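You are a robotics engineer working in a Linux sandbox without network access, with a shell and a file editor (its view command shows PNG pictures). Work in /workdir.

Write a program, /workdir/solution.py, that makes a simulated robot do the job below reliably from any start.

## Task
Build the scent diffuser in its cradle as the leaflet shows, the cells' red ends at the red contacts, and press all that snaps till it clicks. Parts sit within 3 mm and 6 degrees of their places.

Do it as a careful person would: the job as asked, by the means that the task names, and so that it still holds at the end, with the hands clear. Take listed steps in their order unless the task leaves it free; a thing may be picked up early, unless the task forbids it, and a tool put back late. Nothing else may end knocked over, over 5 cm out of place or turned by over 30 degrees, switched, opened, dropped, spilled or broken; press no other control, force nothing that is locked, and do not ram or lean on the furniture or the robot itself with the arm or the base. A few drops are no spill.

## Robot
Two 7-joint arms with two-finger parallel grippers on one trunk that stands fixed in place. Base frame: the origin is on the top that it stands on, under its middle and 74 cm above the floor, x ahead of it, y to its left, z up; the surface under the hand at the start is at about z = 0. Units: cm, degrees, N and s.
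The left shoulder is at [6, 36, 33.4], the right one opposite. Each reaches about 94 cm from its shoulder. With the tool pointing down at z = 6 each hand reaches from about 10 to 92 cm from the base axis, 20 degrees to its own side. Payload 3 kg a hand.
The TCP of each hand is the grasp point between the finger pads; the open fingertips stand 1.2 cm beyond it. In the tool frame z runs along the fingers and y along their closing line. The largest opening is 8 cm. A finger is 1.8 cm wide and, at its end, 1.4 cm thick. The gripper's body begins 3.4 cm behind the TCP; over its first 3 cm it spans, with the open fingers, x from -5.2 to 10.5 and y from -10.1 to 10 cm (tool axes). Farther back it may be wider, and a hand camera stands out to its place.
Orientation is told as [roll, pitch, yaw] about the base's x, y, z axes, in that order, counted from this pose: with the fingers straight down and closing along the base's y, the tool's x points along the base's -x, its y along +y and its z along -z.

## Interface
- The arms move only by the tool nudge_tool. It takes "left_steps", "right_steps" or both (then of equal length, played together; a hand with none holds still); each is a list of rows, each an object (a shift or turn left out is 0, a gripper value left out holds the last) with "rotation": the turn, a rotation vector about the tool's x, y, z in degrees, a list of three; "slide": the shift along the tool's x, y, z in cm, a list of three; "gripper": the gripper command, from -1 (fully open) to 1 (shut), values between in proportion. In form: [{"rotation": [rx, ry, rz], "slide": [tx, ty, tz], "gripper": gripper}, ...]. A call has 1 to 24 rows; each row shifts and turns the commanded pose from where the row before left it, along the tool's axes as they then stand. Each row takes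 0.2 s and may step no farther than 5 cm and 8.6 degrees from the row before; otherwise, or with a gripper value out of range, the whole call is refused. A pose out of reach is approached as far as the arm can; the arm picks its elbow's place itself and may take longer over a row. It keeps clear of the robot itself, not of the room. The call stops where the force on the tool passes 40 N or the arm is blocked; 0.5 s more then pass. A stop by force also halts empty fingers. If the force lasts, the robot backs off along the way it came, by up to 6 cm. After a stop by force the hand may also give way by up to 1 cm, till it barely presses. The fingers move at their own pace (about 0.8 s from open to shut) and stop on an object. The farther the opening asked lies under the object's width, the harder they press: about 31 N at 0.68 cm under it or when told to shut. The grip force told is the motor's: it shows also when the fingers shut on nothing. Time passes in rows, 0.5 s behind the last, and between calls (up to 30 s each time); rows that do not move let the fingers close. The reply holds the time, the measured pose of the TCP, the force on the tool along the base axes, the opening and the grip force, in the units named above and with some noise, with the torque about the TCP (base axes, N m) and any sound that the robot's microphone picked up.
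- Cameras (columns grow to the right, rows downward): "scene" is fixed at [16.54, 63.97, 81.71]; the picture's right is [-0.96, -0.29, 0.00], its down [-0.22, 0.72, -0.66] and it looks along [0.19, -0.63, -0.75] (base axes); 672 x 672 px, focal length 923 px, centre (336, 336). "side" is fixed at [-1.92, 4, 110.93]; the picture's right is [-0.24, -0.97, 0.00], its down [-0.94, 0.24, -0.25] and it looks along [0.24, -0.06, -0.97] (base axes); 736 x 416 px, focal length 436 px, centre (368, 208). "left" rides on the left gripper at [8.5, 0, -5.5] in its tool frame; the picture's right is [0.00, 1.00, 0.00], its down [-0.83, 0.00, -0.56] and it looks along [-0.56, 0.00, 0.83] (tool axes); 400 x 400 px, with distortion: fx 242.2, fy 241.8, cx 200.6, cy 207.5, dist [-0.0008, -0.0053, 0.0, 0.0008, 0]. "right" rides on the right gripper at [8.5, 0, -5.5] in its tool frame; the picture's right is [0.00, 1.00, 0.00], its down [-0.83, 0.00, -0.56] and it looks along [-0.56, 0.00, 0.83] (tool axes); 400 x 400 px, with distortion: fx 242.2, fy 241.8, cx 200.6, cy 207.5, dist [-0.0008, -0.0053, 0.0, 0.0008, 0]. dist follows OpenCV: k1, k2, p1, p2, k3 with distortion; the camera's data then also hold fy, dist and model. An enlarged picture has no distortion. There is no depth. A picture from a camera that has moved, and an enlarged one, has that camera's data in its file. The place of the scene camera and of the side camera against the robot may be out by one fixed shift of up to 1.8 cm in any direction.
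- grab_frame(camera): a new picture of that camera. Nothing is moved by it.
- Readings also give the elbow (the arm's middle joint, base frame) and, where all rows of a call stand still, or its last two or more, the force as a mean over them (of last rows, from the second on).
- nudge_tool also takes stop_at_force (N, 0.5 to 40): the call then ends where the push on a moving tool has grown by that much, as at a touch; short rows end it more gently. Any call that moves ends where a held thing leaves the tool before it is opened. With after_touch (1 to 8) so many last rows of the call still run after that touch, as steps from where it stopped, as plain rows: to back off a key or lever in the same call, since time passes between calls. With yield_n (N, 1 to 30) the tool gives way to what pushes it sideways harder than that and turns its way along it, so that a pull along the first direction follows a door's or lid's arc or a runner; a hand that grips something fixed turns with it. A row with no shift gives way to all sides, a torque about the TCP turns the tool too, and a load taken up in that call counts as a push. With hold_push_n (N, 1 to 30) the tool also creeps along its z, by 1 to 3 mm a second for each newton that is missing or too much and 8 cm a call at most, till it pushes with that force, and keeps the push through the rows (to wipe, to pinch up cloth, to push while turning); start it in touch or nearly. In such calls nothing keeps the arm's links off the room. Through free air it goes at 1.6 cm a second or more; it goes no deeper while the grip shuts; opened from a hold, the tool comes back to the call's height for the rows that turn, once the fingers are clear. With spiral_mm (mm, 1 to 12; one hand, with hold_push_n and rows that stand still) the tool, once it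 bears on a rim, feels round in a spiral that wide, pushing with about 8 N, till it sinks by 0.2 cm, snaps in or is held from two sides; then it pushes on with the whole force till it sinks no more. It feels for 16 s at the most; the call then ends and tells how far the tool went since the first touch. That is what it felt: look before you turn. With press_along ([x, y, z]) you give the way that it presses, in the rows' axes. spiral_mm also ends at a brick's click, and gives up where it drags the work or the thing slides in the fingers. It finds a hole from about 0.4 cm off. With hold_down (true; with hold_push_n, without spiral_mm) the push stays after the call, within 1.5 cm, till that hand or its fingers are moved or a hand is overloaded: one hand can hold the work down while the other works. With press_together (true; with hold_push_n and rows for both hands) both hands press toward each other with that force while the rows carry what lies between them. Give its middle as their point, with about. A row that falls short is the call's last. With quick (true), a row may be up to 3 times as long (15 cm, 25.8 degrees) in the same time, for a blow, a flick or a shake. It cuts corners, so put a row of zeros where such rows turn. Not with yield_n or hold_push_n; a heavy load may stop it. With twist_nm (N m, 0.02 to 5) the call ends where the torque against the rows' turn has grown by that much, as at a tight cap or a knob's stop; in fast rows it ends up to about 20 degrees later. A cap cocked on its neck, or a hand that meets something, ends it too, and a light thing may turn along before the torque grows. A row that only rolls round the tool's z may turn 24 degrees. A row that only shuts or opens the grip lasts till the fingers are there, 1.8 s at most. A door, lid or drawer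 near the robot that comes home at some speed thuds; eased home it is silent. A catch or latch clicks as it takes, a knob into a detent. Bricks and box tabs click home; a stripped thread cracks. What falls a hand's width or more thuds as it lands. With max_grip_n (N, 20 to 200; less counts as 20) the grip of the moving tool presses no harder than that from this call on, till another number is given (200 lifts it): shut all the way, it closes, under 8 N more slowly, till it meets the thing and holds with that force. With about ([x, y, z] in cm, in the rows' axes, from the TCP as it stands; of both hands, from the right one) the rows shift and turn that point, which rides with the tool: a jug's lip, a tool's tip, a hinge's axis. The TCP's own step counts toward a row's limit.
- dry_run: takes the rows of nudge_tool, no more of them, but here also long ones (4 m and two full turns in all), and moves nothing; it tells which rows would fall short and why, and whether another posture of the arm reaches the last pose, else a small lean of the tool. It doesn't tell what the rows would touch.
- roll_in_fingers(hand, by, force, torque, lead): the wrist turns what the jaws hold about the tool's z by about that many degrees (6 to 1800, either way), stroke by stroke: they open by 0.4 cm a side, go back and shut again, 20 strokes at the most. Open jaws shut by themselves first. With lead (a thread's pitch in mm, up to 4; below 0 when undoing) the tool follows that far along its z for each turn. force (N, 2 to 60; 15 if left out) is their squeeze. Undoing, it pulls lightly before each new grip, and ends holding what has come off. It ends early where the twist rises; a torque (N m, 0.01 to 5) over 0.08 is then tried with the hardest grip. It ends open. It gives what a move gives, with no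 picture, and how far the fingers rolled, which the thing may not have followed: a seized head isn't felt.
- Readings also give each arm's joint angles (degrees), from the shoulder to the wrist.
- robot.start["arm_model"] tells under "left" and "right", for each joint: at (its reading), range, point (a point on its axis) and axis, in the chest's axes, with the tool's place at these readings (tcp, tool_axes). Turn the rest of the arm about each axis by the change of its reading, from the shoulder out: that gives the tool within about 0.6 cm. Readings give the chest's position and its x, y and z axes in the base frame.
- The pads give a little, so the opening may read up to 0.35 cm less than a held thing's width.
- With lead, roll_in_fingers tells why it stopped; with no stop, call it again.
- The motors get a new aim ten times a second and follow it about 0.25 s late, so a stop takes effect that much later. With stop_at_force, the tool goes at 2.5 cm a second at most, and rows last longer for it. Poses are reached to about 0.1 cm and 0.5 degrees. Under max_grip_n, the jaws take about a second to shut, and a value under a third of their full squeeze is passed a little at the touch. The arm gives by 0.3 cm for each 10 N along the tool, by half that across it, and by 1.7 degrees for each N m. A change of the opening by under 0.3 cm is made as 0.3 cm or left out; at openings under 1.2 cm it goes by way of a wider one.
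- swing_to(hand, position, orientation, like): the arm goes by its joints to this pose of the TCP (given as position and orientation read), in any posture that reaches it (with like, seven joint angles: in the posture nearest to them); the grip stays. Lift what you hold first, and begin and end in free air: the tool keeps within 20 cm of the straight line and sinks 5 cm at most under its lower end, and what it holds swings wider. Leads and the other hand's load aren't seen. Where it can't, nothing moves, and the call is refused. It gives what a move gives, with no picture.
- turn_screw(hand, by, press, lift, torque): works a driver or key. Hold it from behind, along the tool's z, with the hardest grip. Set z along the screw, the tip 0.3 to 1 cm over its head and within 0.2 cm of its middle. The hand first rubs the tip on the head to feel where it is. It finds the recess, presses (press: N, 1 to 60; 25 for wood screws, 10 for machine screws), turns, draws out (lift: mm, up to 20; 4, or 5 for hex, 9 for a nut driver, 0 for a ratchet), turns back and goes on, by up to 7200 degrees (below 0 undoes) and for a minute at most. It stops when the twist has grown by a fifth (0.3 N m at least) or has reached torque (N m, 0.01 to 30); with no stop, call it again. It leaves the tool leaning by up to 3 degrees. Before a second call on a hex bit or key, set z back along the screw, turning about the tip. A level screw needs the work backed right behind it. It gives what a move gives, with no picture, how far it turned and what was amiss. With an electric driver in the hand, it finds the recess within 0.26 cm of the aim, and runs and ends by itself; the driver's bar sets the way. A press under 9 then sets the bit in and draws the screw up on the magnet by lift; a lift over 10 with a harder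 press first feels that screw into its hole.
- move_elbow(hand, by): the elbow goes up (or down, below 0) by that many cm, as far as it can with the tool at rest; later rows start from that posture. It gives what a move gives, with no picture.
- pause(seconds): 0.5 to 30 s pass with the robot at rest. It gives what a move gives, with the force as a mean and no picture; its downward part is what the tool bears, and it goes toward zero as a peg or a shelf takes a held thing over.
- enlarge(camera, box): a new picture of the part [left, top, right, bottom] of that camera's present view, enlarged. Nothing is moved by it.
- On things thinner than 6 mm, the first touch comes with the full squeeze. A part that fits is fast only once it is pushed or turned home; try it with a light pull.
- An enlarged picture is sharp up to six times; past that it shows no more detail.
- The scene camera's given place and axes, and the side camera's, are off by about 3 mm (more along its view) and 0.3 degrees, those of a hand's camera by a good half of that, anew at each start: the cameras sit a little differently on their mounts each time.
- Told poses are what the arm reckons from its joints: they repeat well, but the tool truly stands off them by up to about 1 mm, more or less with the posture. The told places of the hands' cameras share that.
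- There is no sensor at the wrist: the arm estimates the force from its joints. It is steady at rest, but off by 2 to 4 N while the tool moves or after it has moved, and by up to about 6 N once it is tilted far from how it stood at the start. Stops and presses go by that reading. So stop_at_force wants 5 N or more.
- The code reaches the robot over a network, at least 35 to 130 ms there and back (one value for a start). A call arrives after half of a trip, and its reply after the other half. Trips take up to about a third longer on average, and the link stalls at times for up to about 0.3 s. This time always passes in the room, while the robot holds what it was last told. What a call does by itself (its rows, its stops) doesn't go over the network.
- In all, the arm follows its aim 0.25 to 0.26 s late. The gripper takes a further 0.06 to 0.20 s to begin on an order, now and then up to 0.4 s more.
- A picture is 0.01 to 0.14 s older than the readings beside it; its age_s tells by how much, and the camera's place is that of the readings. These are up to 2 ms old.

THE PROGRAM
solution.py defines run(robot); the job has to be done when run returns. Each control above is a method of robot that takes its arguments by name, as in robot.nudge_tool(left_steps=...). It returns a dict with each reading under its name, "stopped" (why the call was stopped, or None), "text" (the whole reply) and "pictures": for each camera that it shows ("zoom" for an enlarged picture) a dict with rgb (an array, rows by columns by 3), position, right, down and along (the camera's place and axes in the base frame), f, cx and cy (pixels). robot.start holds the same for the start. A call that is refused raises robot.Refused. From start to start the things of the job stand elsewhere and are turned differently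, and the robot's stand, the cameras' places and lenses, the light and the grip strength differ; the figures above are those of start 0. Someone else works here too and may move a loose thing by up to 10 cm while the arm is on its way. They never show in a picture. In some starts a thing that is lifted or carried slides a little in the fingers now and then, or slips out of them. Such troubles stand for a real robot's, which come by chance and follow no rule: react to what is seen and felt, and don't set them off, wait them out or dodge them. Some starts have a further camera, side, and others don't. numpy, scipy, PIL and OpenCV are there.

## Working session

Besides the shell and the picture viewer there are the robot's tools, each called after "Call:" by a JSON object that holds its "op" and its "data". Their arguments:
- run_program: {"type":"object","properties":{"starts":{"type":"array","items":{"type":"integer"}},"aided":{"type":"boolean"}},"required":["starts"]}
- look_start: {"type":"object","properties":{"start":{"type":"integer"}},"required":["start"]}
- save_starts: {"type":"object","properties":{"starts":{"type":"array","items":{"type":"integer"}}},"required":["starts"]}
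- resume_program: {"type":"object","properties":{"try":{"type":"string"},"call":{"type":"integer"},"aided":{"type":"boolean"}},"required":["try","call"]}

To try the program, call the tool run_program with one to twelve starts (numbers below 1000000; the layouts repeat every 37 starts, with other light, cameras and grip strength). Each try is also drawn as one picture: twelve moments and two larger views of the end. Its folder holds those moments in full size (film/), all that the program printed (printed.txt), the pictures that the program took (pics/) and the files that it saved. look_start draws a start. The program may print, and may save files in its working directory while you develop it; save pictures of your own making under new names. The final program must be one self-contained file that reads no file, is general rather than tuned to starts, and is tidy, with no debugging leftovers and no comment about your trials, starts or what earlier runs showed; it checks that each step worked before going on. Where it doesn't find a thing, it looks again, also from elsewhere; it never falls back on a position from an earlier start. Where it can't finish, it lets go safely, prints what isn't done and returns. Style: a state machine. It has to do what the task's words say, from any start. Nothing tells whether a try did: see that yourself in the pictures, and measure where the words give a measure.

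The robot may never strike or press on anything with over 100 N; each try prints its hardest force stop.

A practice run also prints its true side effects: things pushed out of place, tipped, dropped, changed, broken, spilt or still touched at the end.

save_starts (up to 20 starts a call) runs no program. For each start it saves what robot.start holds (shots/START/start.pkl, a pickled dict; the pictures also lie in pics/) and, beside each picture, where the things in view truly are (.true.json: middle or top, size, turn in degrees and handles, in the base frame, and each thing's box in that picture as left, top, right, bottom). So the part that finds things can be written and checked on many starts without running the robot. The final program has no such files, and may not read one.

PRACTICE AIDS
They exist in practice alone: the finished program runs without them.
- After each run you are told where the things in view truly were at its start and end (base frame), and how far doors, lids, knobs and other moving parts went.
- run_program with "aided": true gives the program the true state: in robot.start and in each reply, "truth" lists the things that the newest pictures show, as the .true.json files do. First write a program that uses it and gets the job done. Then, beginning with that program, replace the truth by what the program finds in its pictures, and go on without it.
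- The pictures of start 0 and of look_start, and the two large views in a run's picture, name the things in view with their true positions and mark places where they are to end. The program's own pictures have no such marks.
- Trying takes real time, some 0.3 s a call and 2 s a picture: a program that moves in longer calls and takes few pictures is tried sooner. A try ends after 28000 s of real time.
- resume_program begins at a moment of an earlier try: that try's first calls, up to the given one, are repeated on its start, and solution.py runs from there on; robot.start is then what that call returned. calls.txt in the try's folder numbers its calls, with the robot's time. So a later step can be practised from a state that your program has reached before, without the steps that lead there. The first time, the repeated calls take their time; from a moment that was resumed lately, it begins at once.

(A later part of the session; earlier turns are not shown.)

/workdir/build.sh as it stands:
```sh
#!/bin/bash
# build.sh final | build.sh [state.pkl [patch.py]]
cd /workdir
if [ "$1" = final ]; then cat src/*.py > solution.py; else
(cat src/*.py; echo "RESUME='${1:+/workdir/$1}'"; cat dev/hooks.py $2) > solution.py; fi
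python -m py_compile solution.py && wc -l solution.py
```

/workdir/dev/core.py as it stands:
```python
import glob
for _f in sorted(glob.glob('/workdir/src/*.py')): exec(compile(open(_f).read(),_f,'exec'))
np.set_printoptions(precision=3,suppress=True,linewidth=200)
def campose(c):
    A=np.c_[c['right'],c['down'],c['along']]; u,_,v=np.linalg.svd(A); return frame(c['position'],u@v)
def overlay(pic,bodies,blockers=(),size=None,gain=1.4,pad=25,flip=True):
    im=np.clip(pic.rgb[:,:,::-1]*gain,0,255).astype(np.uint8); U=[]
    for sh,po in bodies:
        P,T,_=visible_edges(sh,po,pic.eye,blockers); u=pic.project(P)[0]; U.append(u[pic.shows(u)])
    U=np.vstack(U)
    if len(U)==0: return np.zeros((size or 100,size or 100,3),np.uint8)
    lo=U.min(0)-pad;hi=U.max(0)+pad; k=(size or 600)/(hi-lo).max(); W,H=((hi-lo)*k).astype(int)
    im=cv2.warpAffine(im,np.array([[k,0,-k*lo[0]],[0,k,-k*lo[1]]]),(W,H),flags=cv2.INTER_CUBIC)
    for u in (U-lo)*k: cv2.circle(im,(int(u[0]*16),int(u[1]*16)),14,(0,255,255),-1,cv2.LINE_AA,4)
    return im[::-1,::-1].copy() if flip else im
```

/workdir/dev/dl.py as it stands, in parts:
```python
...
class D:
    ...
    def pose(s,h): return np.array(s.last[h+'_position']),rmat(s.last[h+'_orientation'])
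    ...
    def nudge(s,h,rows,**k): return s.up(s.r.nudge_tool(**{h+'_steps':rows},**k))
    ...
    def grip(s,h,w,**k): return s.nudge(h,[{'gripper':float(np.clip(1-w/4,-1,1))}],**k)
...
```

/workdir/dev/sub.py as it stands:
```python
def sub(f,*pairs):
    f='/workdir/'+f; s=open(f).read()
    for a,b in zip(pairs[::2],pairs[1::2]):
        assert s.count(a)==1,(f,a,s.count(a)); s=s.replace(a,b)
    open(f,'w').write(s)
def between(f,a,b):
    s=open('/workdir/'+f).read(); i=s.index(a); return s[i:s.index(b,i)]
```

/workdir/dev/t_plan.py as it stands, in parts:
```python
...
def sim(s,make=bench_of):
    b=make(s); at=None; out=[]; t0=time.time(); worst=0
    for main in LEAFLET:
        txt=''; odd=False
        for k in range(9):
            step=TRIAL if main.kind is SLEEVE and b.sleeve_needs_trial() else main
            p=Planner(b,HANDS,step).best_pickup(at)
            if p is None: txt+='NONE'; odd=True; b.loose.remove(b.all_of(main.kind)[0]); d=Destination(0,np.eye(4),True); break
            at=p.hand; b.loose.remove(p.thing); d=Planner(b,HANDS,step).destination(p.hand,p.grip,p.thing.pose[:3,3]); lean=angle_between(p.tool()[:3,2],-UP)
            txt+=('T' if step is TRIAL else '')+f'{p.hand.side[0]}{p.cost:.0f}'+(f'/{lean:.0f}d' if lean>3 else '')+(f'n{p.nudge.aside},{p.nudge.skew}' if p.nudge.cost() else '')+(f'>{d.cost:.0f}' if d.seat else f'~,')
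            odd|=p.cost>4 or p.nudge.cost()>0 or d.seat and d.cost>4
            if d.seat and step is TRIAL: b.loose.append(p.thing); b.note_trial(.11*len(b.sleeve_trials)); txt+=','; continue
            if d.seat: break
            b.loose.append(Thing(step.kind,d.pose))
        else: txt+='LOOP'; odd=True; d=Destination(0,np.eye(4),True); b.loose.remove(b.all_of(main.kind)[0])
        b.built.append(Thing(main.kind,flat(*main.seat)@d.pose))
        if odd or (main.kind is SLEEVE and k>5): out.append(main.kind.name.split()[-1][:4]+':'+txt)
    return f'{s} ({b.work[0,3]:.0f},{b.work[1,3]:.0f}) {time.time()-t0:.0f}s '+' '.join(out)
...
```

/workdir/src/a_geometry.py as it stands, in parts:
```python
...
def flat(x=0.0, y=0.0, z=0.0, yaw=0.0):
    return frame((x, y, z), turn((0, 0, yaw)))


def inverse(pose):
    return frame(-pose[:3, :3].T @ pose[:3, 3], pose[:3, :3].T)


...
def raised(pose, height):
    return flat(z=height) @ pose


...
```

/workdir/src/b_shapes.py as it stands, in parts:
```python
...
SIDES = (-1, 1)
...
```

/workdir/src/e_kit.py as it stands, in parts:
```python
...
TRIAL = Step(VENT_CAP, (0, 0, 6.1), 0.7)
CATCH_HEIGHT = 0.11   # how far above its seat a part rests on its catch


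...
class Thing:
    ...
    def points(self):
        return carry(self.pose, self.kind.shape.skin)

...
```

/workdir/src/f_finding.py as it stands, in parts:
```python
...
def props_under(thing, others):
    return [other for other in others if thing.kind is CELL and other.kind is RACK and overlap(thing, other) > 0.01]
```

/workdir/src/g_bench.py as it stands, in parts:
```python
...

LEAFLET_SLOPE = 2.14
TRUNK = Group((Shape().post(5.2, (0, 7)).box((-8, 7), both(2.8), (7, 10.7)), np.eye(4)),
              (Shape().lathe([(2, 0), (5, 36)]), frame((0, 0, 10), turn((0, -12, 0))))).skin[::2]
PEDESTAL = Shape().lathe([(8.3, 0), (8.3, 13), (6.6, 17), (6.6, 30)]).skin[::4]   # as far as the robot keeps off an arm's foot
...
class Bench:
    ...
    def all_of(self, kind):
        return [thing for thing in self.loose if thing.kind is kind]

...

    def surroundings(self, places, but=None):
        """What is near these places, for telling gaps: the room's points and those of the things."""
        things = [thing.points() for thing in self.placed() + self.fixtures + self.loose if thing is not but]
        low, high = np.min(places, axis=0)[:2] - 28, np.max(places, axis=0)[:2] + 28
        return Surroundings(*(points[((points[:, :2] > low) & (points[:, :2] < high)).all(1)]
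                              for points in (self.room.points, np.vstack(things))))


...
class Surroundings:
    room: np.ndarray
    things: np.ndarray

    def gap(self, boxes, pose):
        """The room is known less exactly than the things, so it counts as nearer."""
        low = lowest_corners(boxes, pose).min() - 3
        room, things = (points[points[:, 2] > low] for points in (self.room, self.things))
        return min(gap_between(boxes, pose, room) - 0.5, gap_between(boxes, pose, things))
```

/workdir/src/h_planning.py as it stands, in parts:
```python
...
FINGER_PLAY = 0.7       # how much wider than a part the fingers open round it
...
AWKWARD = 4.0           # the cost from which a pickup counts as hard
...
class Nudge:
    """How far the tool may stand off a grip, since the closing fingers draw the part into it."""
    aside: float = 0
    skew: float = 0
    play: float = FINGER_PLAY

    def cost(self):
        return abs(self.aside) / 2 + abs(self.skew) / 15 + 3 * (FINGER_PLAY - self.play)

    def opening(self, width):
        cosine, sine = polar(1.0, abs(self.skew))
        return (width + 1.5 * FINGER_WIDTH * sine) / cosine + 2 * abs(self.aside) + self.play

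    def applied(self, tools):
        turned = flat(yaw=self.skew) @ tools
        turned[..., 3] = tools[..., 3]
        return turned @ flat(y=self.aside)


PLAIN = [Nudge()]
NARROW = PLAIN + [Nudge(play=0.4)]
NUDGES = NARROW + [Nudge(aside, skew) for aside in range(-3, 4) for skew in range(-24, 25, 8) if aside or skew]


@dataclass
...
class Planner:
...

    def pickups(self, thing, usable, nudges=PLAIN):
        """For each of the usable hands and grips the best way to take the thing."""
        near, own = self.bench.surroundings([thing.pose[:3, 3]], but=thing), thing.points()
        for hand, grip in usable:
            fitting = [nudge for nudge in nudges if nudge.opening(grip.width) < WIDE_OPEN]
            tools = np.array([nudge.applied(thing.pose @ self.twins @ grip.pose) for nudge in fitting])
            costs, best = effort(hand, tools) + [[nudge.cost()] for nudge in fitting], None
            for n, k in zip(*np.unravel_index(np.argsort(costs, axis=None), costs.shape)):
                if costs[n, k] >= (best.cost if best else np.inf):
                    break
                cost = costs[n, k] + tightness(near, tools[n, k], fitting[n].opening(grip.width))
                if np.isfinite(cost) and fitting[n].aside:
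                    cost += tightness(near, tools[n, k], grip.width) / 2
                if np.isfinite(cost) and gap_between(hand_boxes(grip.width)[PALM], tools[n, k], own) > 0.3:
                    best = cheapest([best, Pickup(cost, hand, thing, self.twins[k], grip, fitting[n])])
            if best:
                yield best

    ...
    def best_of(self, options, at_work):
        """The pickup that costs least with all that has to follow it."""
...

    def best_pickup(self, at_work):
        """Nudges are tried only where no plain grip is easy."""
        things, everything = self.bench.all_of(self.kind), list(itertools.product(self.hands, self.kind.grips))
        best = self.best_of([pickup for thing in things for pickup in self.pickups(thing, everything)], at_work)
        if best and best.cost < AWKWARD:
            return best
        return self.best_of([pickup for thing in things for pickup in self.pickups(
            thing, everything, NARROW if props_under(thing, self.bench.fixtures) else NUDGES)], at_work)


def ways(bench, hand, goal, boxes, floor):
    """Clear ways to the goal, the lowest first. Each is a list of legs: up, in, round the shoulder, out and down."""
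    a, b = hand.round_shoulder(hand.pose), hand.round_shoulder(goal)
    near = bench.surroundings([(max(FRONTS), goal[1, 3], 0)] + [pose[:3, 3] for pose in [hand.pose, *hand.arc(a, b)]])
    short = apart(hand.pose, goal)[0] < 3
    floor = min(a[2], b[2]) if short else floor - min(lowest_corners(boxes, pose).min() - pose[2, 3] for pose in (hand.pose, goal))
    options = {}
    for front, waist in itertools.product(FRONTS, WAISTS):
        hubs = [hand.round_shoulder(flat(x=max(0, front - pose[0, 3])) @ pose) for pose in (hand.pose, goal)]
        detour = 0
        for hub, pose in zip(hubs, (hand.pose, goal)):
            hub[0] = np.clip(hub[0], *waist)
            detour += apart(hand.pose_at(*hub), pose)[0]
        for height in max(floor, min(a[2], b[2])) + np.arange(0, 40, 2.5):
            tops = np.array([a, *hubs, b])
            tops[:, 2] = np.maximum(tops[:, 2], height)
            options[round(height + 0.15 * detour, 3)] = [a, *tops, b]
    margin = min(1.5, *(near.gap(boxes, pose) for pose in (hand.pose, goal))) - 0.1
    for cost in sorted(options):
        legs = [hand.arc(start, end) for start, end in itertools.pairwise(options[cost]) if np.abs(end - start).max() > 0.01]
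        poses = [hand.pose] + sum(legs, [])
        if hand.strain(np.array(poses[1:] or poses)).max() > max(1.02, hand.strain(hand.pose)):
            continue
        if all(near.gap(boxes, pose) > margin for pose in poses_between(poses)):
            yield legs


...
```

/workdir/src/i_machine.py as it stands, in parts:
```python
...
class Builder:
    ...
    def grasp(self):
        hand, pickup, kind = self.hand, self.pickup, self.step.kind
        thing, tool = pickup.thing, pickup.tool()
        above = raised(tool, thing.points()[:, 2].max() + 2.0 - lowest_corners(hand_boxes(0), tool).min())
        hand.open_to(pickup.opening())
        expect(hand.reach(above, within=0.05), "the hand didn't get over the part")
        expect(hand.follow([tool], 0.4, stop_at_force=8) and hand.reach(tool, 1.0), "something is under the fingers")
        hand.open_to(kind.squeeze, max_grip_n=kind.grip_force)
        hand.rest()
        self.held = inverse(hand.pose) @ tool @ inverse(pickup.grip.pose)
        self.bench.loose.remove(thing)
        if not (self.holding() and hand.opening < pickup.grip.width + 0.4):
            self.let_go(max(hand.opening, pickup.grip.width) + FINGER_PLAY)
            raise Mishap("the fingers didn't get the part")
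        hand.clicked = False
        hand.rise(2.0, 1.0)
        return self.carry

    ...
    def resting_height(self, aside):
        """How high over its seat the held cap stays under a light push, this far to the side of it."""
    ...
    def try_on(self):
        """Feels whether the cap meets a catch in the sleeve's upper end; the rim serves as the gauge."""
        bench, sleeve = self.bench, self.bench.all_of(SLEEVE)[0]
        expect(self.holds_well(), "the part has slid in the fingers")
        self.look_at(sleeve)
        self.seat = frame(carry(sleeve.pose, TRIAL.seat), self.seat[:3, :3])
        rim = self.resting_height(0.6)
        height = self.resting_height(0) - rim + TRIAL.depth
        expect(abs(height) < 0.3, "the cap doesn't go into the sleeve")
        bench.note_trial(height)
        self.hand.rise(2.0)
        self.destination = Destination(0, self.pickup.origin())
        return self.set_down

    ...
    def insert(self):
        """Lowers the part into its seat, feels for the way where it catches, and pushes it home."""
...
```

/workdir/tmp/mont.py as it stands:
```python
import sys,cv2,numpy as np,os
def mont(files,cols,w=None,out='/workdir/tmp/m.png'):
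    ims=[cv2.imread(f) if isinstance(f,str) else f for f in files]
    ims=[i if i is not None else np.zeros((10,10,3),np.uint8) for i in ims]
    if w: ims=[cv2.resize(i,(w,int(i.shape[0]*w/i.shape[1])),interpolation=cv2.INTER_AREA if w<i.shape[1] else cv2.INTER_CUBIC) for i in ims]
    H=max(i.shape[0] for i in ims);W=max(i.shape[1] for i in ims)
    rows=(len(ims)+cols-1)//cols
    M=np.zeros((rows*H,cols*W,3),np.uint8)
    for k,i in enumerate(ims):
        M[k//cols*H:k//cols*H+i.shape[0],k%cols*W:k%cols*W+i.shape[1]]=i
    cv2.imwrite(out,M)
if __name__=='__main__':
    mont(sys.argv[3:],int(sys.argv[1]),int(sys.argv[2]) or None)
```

```bash
cd /workdir && for d in runs/029*; do echo "### $d"; grep -E "REST|TRIAL|DONE|!!|~|found|END" $d/log.txt | cut -c1-200 | sed -e 's/np.float64//g' | grep -v "^  found 19/19"; done
```

```text
### runs/029_start48
    REST 0.6 touch 0.685 push 0.695 F[-1.2, -0.5, 3.9] [('clea', [48.9, -16.1, 3.4], 0)]
    REST 0.6 touch 0.675 push 0.665 F[-3.3, -2.3, 5.4] [('clea', [48.9, -16.1, 3.4], 0)]
    REST 0 touch 0.235 push 0.205 F[-1.3, -3.6, 5.5] [('clea', [48.9, -16.1, 3.4], 0)]
    REST 0 touch 0.205 push 0.205 F[0.9, -0.7, 3.9] [('clea', [48.9, -16.0, 3.4], 0)]
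    TRIAL [0.21] [ 9.91 19.33  2.8 ] y-71 t0
DONE [(0.21016094601811175)]
END todo 17 call 177 t 181 real 274
### runs/029_start50
  !! approach: no way to the place call 58 t 64 (array([ 22.08, -70.57,  44.03]), 8.0, [-38.2, -35.1, -20.8, 133.8, -12.5, 79.7, 11.8])
    REST 0.6 touch 0.588 push 0.588 F[-1.2, -0.5, 2.9] [('clea', [52.4, -30.4, 3.4], 180)]
    REST 0.6 touch 0.568 push 0.568 F[-0.9, -0.6, 5.0] [('clea', [52.4, -30.4, 3.4], 180)]
    REST 0 touch -0.022 push -0.032 F[-1.3, 0.4, 5.1] [('clea', [52.4, -30.4, 3.4], 180)]
    REST 0 touch -0.022 push -0.022 F[-1.4, -1.1, 5.3] [('clea', [52.5, -30.4, 3.4], 180)]
    TRIAL [0.08] [34.13 22.96  2.8 ] y-150 t180
DONE [(0.0801407284100717)]
END todo 17 call 200 t 218 real 311
### runs/029_start51
     ~ slid #88 t95.3 (held 11.7s) set_down [-0.01  0.    0.04] -> [ 0.04 -0.31 -0.13] [ 49.2 -50.8   2.8] y-49.0 t90 w7.57 tcp[ 49.03 -50.54   2.67]
    REST 0.6 touch 0.616 push 0.616 F[-2.5, -0.5, 3.4] [('clea', [52.4, -54.2, 3.4], 180)]
    REST 0.6 touch 0.586 push 0.586 F[-2.1, -1.2, 3.5] [('clea', [52.4, -54.2, 3.4], 180)]
    REST 0 touch 0.016 push 0.016 F[-1.7, 0.0, 4.7] [('clea', [52.4, -54.2, 3.4], 180)]
    REST 0 touch 0.016 push 0.016 F[-0.6, -1.2, 3.7] [('clea', [52.4, -54.2, 3.4], 180)]
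    TRIAL [0.1] [48.27 22.77  2.8 ] y-46 t180
DONE [(0.09987288371549385)]
END todo 17 call 220 t 213 real 310
### runs/029_start53
    REST 0.6 touch 0.500 push 0.500 F[-1.6, 0.2, 5.0] [('clea', [57.8, -49.1, 3.4], 180)]
    REST 0.6 touch 0.521 push 0.521 F[0.0, -0.5, 3.5] [('clea', [57.8, -49.1, 3.4], 180)]
    REST 0 touch -0.049 push -0.059 F[-1.7, 0.4, 5.1] [('clea', [57.9, -49.1, 3.4], 180)]
    REST 0 touch -0.070 push -0.070 F[-1.6, 0.2, 4.4] [('clea', [57.9, -49.1, 3.4], 180)]
    TRIAL [0.141] [48.11 33.21  2.8 ] y-50 t180
DONE [(0.1406702581005097)]
END todo 17 call 180 t 205 real 291
### runs/029_start54
    REST 0.6 touch 0.669 push 0.659 F[-0.3, 0.6, 4.4] [('clea', [45.4, -15.6, 3.4], 0)]
    REST 0.6 touch 0.689 push 0.679 F[-0.9, 0.7, 2.8] [('clea', [45.4, -15.6, 3.4], 0)]
    REST 0 touch 0.179 push 0.169 F[0.3, 0.0, 4.8] [('clea', [45.5, -15.6, 3.4], 0)]
    REST 0 touch 0.179 push 0.169 F[-0.9, 1.0, 3.8] [('clea', [45.5, -15.6, 3.4], 0)]
    TRIAL [0.21] [ 9.59 16.12  2.8 ] y7 t0
DONE [(0.20994379965046295)]
END todo 17 call 172 t 170 real 275
### runs/029_start55
     ~ slid #89 t98.4 (held 9.7s) set_down [ 0.12 -0.06  0.03] -> [ 0.14 -0.45 -0.  ] [46.  -5.4  2.8] y30.0 t90 w7.55 tcp[45.54 -5.5   2.79]
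    REST 0.6 touch 0.659 push 0.659 F[-0.6, 0.2, 3.8] [('clea', [45.6, -5.7, 3.4], 180)]
    REST 0.6 touch 0.678 push 0.669 F[-2.3, -1.9, 5.2] [('clea', [45.6, -5.7, 3.4], 180)]
    REST 0 touch 0.079 push 0.059 F[-0.8, -1.7, 4.8] [('clea', [45.6, -5.6, 3.4], 180)]
    REST 0 touch 0.089 push 0.079 F[-1.2, -1.1, 4.0] [('clea', [45.6, -5.6, 3.4], 180)]
    TRIAL [0.1] [ 9.66 16.06  2.8 ] y41 t180
DONE [(0.10000194482341729)]
END todo 17 call 219 t 222 real 317
### runs/029_start56
    REST 0.6 touch 0.632 push 0.622 F[1.7, -1.7, 5.4] [('clea', [59.6, -50.5, 3.4], 0)]
    REST 0.6 touch 0.652 push 0.642 F[2.4, -1.2, 3.5] [('clea', [59.6, -50.5, 3.4], 0)]
    REST 0 touch 0.162 push 0.142 F[1.8, 0.9, 2.2] [('clea', [59.6, -50.5, 3.4], 0)]
    REST 0 touch 0.162 push 0.162 F[1.6, -1.2, 2.0] [('clea', [59.6, -50.5, 3.4], 0)]
    TRIAL [0.22] [44.63 30.13  2.8 ] y-74 t0
DONE [(0.21988553860433657)]
END todo 17 call 216 t 217 real 310
### runs/029_start59
     ~ slid #87 t101.0 (held 12.1s) set_down [ 1.59 -0.04  1.49] -> [ 1.59 -0.11  1.21] [45.6 -5.7  3.4] y-80.0 t180 w7.55 tcp[45.45 -5.42  5.38]
    REST 0.6 touch 0.680 push 0.670 F[-1.1, -1.3, 5.3] [('clea', [45.6, -5.7, 3.4], 180)]
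    REST 0.6 touch 0.670 push 0.670 F[1.2, 0.5, 3.4] [('clea', [45.6, -5.7, 3.4], 180)]
    REST 0 touch 0.121 push 0.111 F[0.9, 1.2, 3.5] [('clea', [45.6, -5.6, 3.4], 180)]
    REST 0 touch 0.130 push 0.120 F[1.2, 2.1, 4.2] [('clea', [45.6, -5.6, 3.4], 180)]
    TRIAL [0.141] [ 9.62 16.06  2.8 ] y10 t180
DONE [(0.14053215436035127)]
END todo 17 call 175 t 189 real 290
```

```bash
cd /workdir && cat dev/t_room.py; python - <<'E'
import sys; sys.path.insert(0,'dev')
from sub import *
sub('src/i_machine.py',
'''        rim = self.resting_height(0.6)
        height = self.resting_height(0) - rim + TRIAL.depth
''','''        rim = max(self.resting_height(side * 0.6) for side in SIDES)
        height = min(self.resting_height(0) for _ in range(2)) - rim + PLUG_LENGTH
''')
sub('src/e_kit.py',
'''CATCH_HEIGHT = 0.11   # how far above its seat a part rests on its catch
''','''PLUG_LENGTH = 0.6     # from the cap on the sleeve's rim down to its seat
CATCH_HEIGHT = 0.11   # how far above its seat it rests on the catch
''')
E
```

```text
from tr import *
import time
from types import SimpleNamespace as NS
KINDS={k.name:k for k in [CRADLE,RACK]+[s.kind for s in LEAFLET]}
def fake(side):
    h=Hand.__new__(Hand); h.side=side; h.outward=1 if side=='left' else -1; h.shoulder=np.array([6,36*h.outward,33.4]); h.roll_middle=-45*h.outward; h.out_of_reach=[]; h.opening=8
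    h.pose=h.pose_at(38,65*h.outward,44); return h
HANDS=[fake('left'),fake('right')]
def bench_of(s):
    found=[Thing(KINDS[n],p) for n,p in pickle.load(open((sorted(glob.glob(f'/workdir/runs/*_start{s}/found0.pkl')) or [f'/workdir/tmp/found_{s}.pkl'])[-1],'rb'))]
    F=Finder(sum(survey(s),[]),Grid(flat(-8,-100),(90,180),.25)); b=Bench(); b.room=Room(F,found,HANDS)
    b.loose=[t for t in found if t.kind not in(CRADLE,RACK)]; b.fixtures=[t for t in found if t.kind is RACK]
    c=[t for t in found if t.kind is CRADLE][0]; b.work=flat(*c.pose[:2,3],.6,wrapped(heading(c.pose[:3,0])+90,180)-90); return b
def plot(b,k=3):
    im=np.zeros((125*k,240*k,3),np.uint8); px=lambda P:(np.c_[(125-P[:,1])*k,(105-P[:,0])*k]).astype(int)
    for u in px(b.room.grid.places(*np.nonzero(b.room.bare))): cv2.circle(im,tuple(u),1,(60,40,30),-1)
    P=b.room.points[np.argsort(b.room.points[:,2])]; C=cv2.applyColorMap(np.clip(P[:,2:]*8,0,255).astype(np.uint8),cv2.COLORMAP_JET)[:,0]
    for u,c in zip(px(P),C): cv2.circle(im,tuple(u),1,c.tolist(),-1)
    for t in b.loose+b.fixtures+b.placed(): cv2.polylines(im,[cv2.convexHull(px(t.points()).astype(np.int32))],True,(255,255,255))
    return im
if __name__=='__main__':
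    ims=[]
    for s in STARTS[:9]:
        t0=time.time(); b=bench_of(s); print(s,len(b.room.points),round(heading(b.room.grid.pose[:3,0])),round(heading(b.work[:3,0])+90),f'{time.time()-t0:.1f}s'); ims.append(plot(b)); pickle.dump((b.room.__dict__),open(f'/workdir/tmp/room_{s}.pkl','wb'))
    mont(ims,3,640)
```

```bash
cd /workdir && cat dev/tr.py dev/sv.py; cd dev && time python t_plan.py 48 50 51 53 54 55 56 59
```

```text
from sv import *
NAME={'diffuser chassis':'chassis','small fan':'fan','fan retainer':'retainer','circuit board':'board','battery cell':'cell','diffuser cover':'cover','battery hatch':'hatch','red key cap':'red cap','green key cap':'green cap','speed knob':'knob','filter pad':'filter','turret cup':'cup','scented tube bundle':'bundle','clear sleeve':'sleeve','vent cap':'vent cap'}
ALL=pickle.load(open('/workdir/tmp/allt.pkl','rb'))
def truth(s): return [(NAME[t['name']],t) for t in ALL[s%37] if t['name'] in NAME]
STARTS=sorted({int(f.split('_start')[1].split('/')[0]) for f in glob.glob('/workdir/runs/*/survey.pkl')}-{0,1})

KN={'chassis':CHASSIS,'fan':FAN,'retainer':RETAINER,'board':BOARD,'cell':CELL,'cover':COVER,'hatch':HATCH,'red cap':RED_CAP,'green cap':GREEN_CAP,'knob':KNOB,'filter':FILTER,'cup':CUP,'bundle':BUNDLE,'sleeve':SLEEVE,'vent cap':VENT_CAP}
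import sys,pickle,glob; sys.path[:0]=['/workdir/dev','/workdir/tmp']
from core import *
from mont import mont
def survey(s):
    f=sorted(glob.glob(f'/workdir/runs/*_start{s}/survey.pkl'))[-1]; V=pickle.load(open(f,'rb')); out=[]
    for v in V:
        ps=[]
        for z in v:
            p=Picture({**z,'rgb':cv2.imdecode(z['rgb'],1)},z['pose'],(hand_shape(8),z['tool'])); p.tool=z['tool']; p.side=z['side']; p.hand=(hand_shape(8),z['tool']); ps.append(p)
        out.append(ps)
    return out
def whole(v): return np.vstack([np.hstack([v[0].rgb,v[1].rgb]),np.hstack([v[2].rgb,v[3].rgb])])[::-1,::-1,::-1]
if __name__=='__main__':
    mont([whole(v) for s in sys.argv[1:] for v in survey(int(s))],5,380)
48 (30,-6) 18s cove:l2/38dn0,16~,l0>0
50 (30,4) 14s 
51 (30,-6) 18s 
53 (25,-1) 26s 
54 (29,-6) 21s 
55 (30,4) 18s 
56 (29,-6) 17s slee:r0~,r1/46d~,Tr1/30d>2,r1/44d~,r2/46d~,Tr1/30d>2,r0>0
59 (30,4) 19s 
real	1m27.327s
user	2m38.097s
sys	0m0.415s
```

```bash
cd /workdir/dev && python t_none.py "[(57,1),(65,3)]" 2>&1 | tail -12; cat core.py
```

```text
57 fan [ 19.3 -35.8   0. ] [ 0.  0. 74.] seatings [(2.4, 'r', 22), (2.4, 'r', 30), (3.1, 'r', 15)]
    -0.19 things -0.09 room 0.81 palm 1.7 strain 0.94 50 46 0.0 4.0 0 -24 box 7
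    -0.22 things -0.12 room 0.95 palm 1.7 strain 0.84 -8 46 0.0 4.0 0 8 box 8
    -0.25 things -0.15 room 0.45 palm 1.7 strain 0.87 -24 46 0.0 4.0 -1 -8 box 7
    -0.28 things -0.18 room 0.7 palm 1.7 strain 0.85 -16 46 0.0 4.0 -1 0 box 8
65 fan retainer [60.  35.1  0. ] [-0. -0. -0.] seatings [(0.2, 'r', 0), (0.4, 'l', 0), (1.7, 'r', 8)]
    -0.97 things 3.0 room -0.37 palm 1.7 strain 0.99 -224 46 0.0 1.2 1 16 box 10
    -1.04 things 3.0 room -0.44 palm 1.7 strain 0.97 -226 46 0.0 1.2 1 -16 box 7
    -1.15 things 3.0 room -0.55 palm 1.7 strain 0.9 -240 46 0.0 1.2 3 0 box 7
    -1.16 things 3.0 room -0.56 palm 4.5 strain 0.37 -96 8 0.0 1.2 -2 24 box 7
import glob
for _f in sorted(glob.glob('/workdir/src/*.py')): exec(compile(open(_f).read(),_f,'exec'))
np.set_printoptions(precision=3,suppress=True,linewidth=200)
def campose(c):
    A=np.c_[c['right'],c['down'],c['along']]; u,_,v=np.linalg.svd(A); return frame(c['position'],u@v)
def overlay(pic,bodies,blockers=(),size=None,gain=1.4,pad=25,flip=True):
    im=np.clip(pic.rgb[:,:,::-1]*gain,0,255).astype(np.uint8); U=[]
    for sh,po in bodies:
        P,T,_=visible_edges(sh,po,pic.eye,blockers); u=pic.project(P)[0]; U.append(u[pic.shows(u)])
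    U=np.vstack(U)
    if len(U)==0: return np.zeros((size or 100,size or 100,3),np.uint8)
    lo=U.min(0)-pad;hi=U.max(0)+pad; k=(size or 600)/(hi-lo).max(); W,H=((hi-lo)*k).astype(int)
    im=cv2.warpAffine(im,np.array([[k,0,-k*lo[0]],[0,k,-k*lo[1]]]),(W,H),flags=cv2.INTER_CUBIC)
    for u in (U-lo)*k: cv2.circle(im,(int(u[0]*16),int(u[1]*16)),14,(0,255,255),-1,cv2.LINE_AA,4)
    return im[::-1,::-1].copy() if flip else im
```

View /workdir/tmp/m.png

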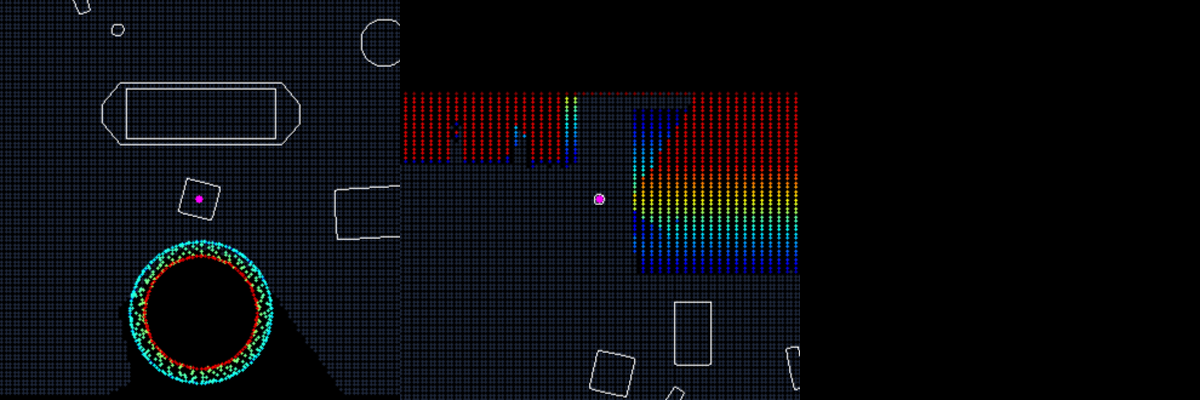

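```bash
cd /workdir && python - <<'E'
import sys; sys.path.insert(0,'dev')
from sub import *
sub('src/h_planning.py',
'''    play: float = FINGER_PLAY

    def cost(self):
        return abs(self.aside) / 2 + abs(self.skew) / 15 + 3 * (FINGER_PLAY - self.play)
''','''    play: float = FINGER_PLAY
    lift: float = 0

    def cost(self):
        return abs(self.aside) / 2 + abs(self.skew) / 15 + 3 * (FINGER_PLAY - self.play) + 10 * self.lift
''',
'''        return turned @ flat(y=self.aside)
''','''        return raised(turned @ flat(y=self.aside), self.lift)
''',
'''if aside or skew]
''','''if aside or skew]
LAST_NUDGES = NUDGES + [Nudge(nudge.aside, nudge.skew, nudge.play, 0.3) for nudge in NUDGES]
''',
'''    def pickups(self, thing, usable, nudges=PLAIN):
        """For each of the usable hands and grips the best way to take the thing."""
        near, own = self.bench.surroundings([thing.pose[:3, 3]], but=thing), thing.points()
''','''    def pickups(self, thing, usable, nudges=PLAIN, doubt=ROOM_DOUBT):
        """For each of the usable hands and grips the best way to take the thing."""
        near, own = self.bench.surroundings([thing.pose[:3, 3]], thing, doubt), thing.points()
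        nudges = nudges[:len(NARROW)] if props_under(thing, self.bench.fixtures) else nudges
''',
between('src/h_planning.py','    def best_pickup(','\n\ndef ways('),
'''    def best_pickup(self, at_work):
        """Nudges are tried where no plain grip is easy; the last resort is a way that may brush the room."""
        things, everything = self.bench.all_of(self.kind), list(itertools.product(self.hands, self.kind.grips))
        for nudges, doubt, enough in [(PLAIN, ROOM_DOUBT, AWKWARD), (NUDGES, ROOM_DOUBT, np.inf), (LAST_NUDGES, -0.9, np.inf)]:
            best = self.best_of([pickup for thing in things for pickup in self.pickups(thing, everything, nudges, doubt)], at_work)
            if best and best.cost < enough:
                return best
        return None
''')
sub('src/g_bench.py',
'''LEAFLET_SLOPE = 2.14
''','''LEAFLET_SLOPE = 2.14
ROOM_DOUBT = 0.5   # the room is known less exactly than the things, so it counts as this much nearer
''',
'def surroundings(self, places, but=None):','def surroundings(self, places, but=None, doubt=ROOM_DOUBT):',
'''                              for points in (self.room.points, np.vstack(things))))''','''                              for points in (self.room.points, np.vstack(things))), doubt)''',
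'''    things: np.ndarray

    def gap(self, boxes, pose):
        """The room is known less exactly than the things, so it counts as nearer."""
''','''    things: np.ndarray
    doubt: float

    def gap(self, boxes, pose):
''','room) - 0.5,','room) - self.doubt,')
sub('src/i_machine.py','inverse(hand.pose) @ tool @ inverse(pickup.grip.pose)','inverse(hand.pose) @ raised(tool, -pickup.nudge.lift) @ inverse(pickup.grip.pose)')
sub('dev/t_plan.py',"f'n{p.nudge.aside},{p.nudge.skew}'","f'n{p.nudge.aside},{p.nudge.skew},{p.nudge.lift}'")
E
cd dev; time python t_plan.py 57 65
```

```text
57 (29,-36) 11s fan:l3/38dn0,24,0~,r0/22d>2
65 (25,9) 69s reta:l3/8dn-2,8,0>2 pad:l3/46dn-1,0,0~,l0>0
real	1m11.548s
user	1m23.334s
sys	0m0.240s
```

```bash
cd /workdir && python - <<'E'
import sys; sys.path.insert(0,'dev')
from sub import *
sub('src/h_planning.py',
'''LAST_NUDGES = NUDGES + [Nudge(nudge.aside, nudge.skew, nudge.play, 0.3) for nudge in NUDGES]
''','''SHALLOW = [Nudge(nudge.aside, nudge.skew, nudge.play, 0.3) for nudge in NUDGES]
''',
'''        for nudges, doubt, enough in [(PLAIN, ROOM_DOUBT, AWKWARD), (NUDGES, ROOM_DOUBT, np.inf), (LAST_NUDGES, -0.9, np.inf)]:
''','''        for nudges, doubt in [(PLAIN, ROOM_DOUBT), (NUDGES, ROOM_DOUBT), (SHALLOW, ROOM_DOUBT), (NUDGES, -0.9)]:
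''','if best and best.cost < enough:','if best and (best.cost < AWKWARD or nudges is not PLAIN):')
E
cd dev; time python t_plan.py 57 65; cd ..; ./build.sh
```

```text
57 (29,-36) 10s fan:r13/46dn0,-24,0.3~,r0/22d>2
65 (25,9) 72s reta:l3/8dn-2,8,0>2 pad:l3/46dn-1,0,0~,l0>0
2061 solution.py
real	1m13.722s
user	1m25.014s
sys	0m0.245s
```

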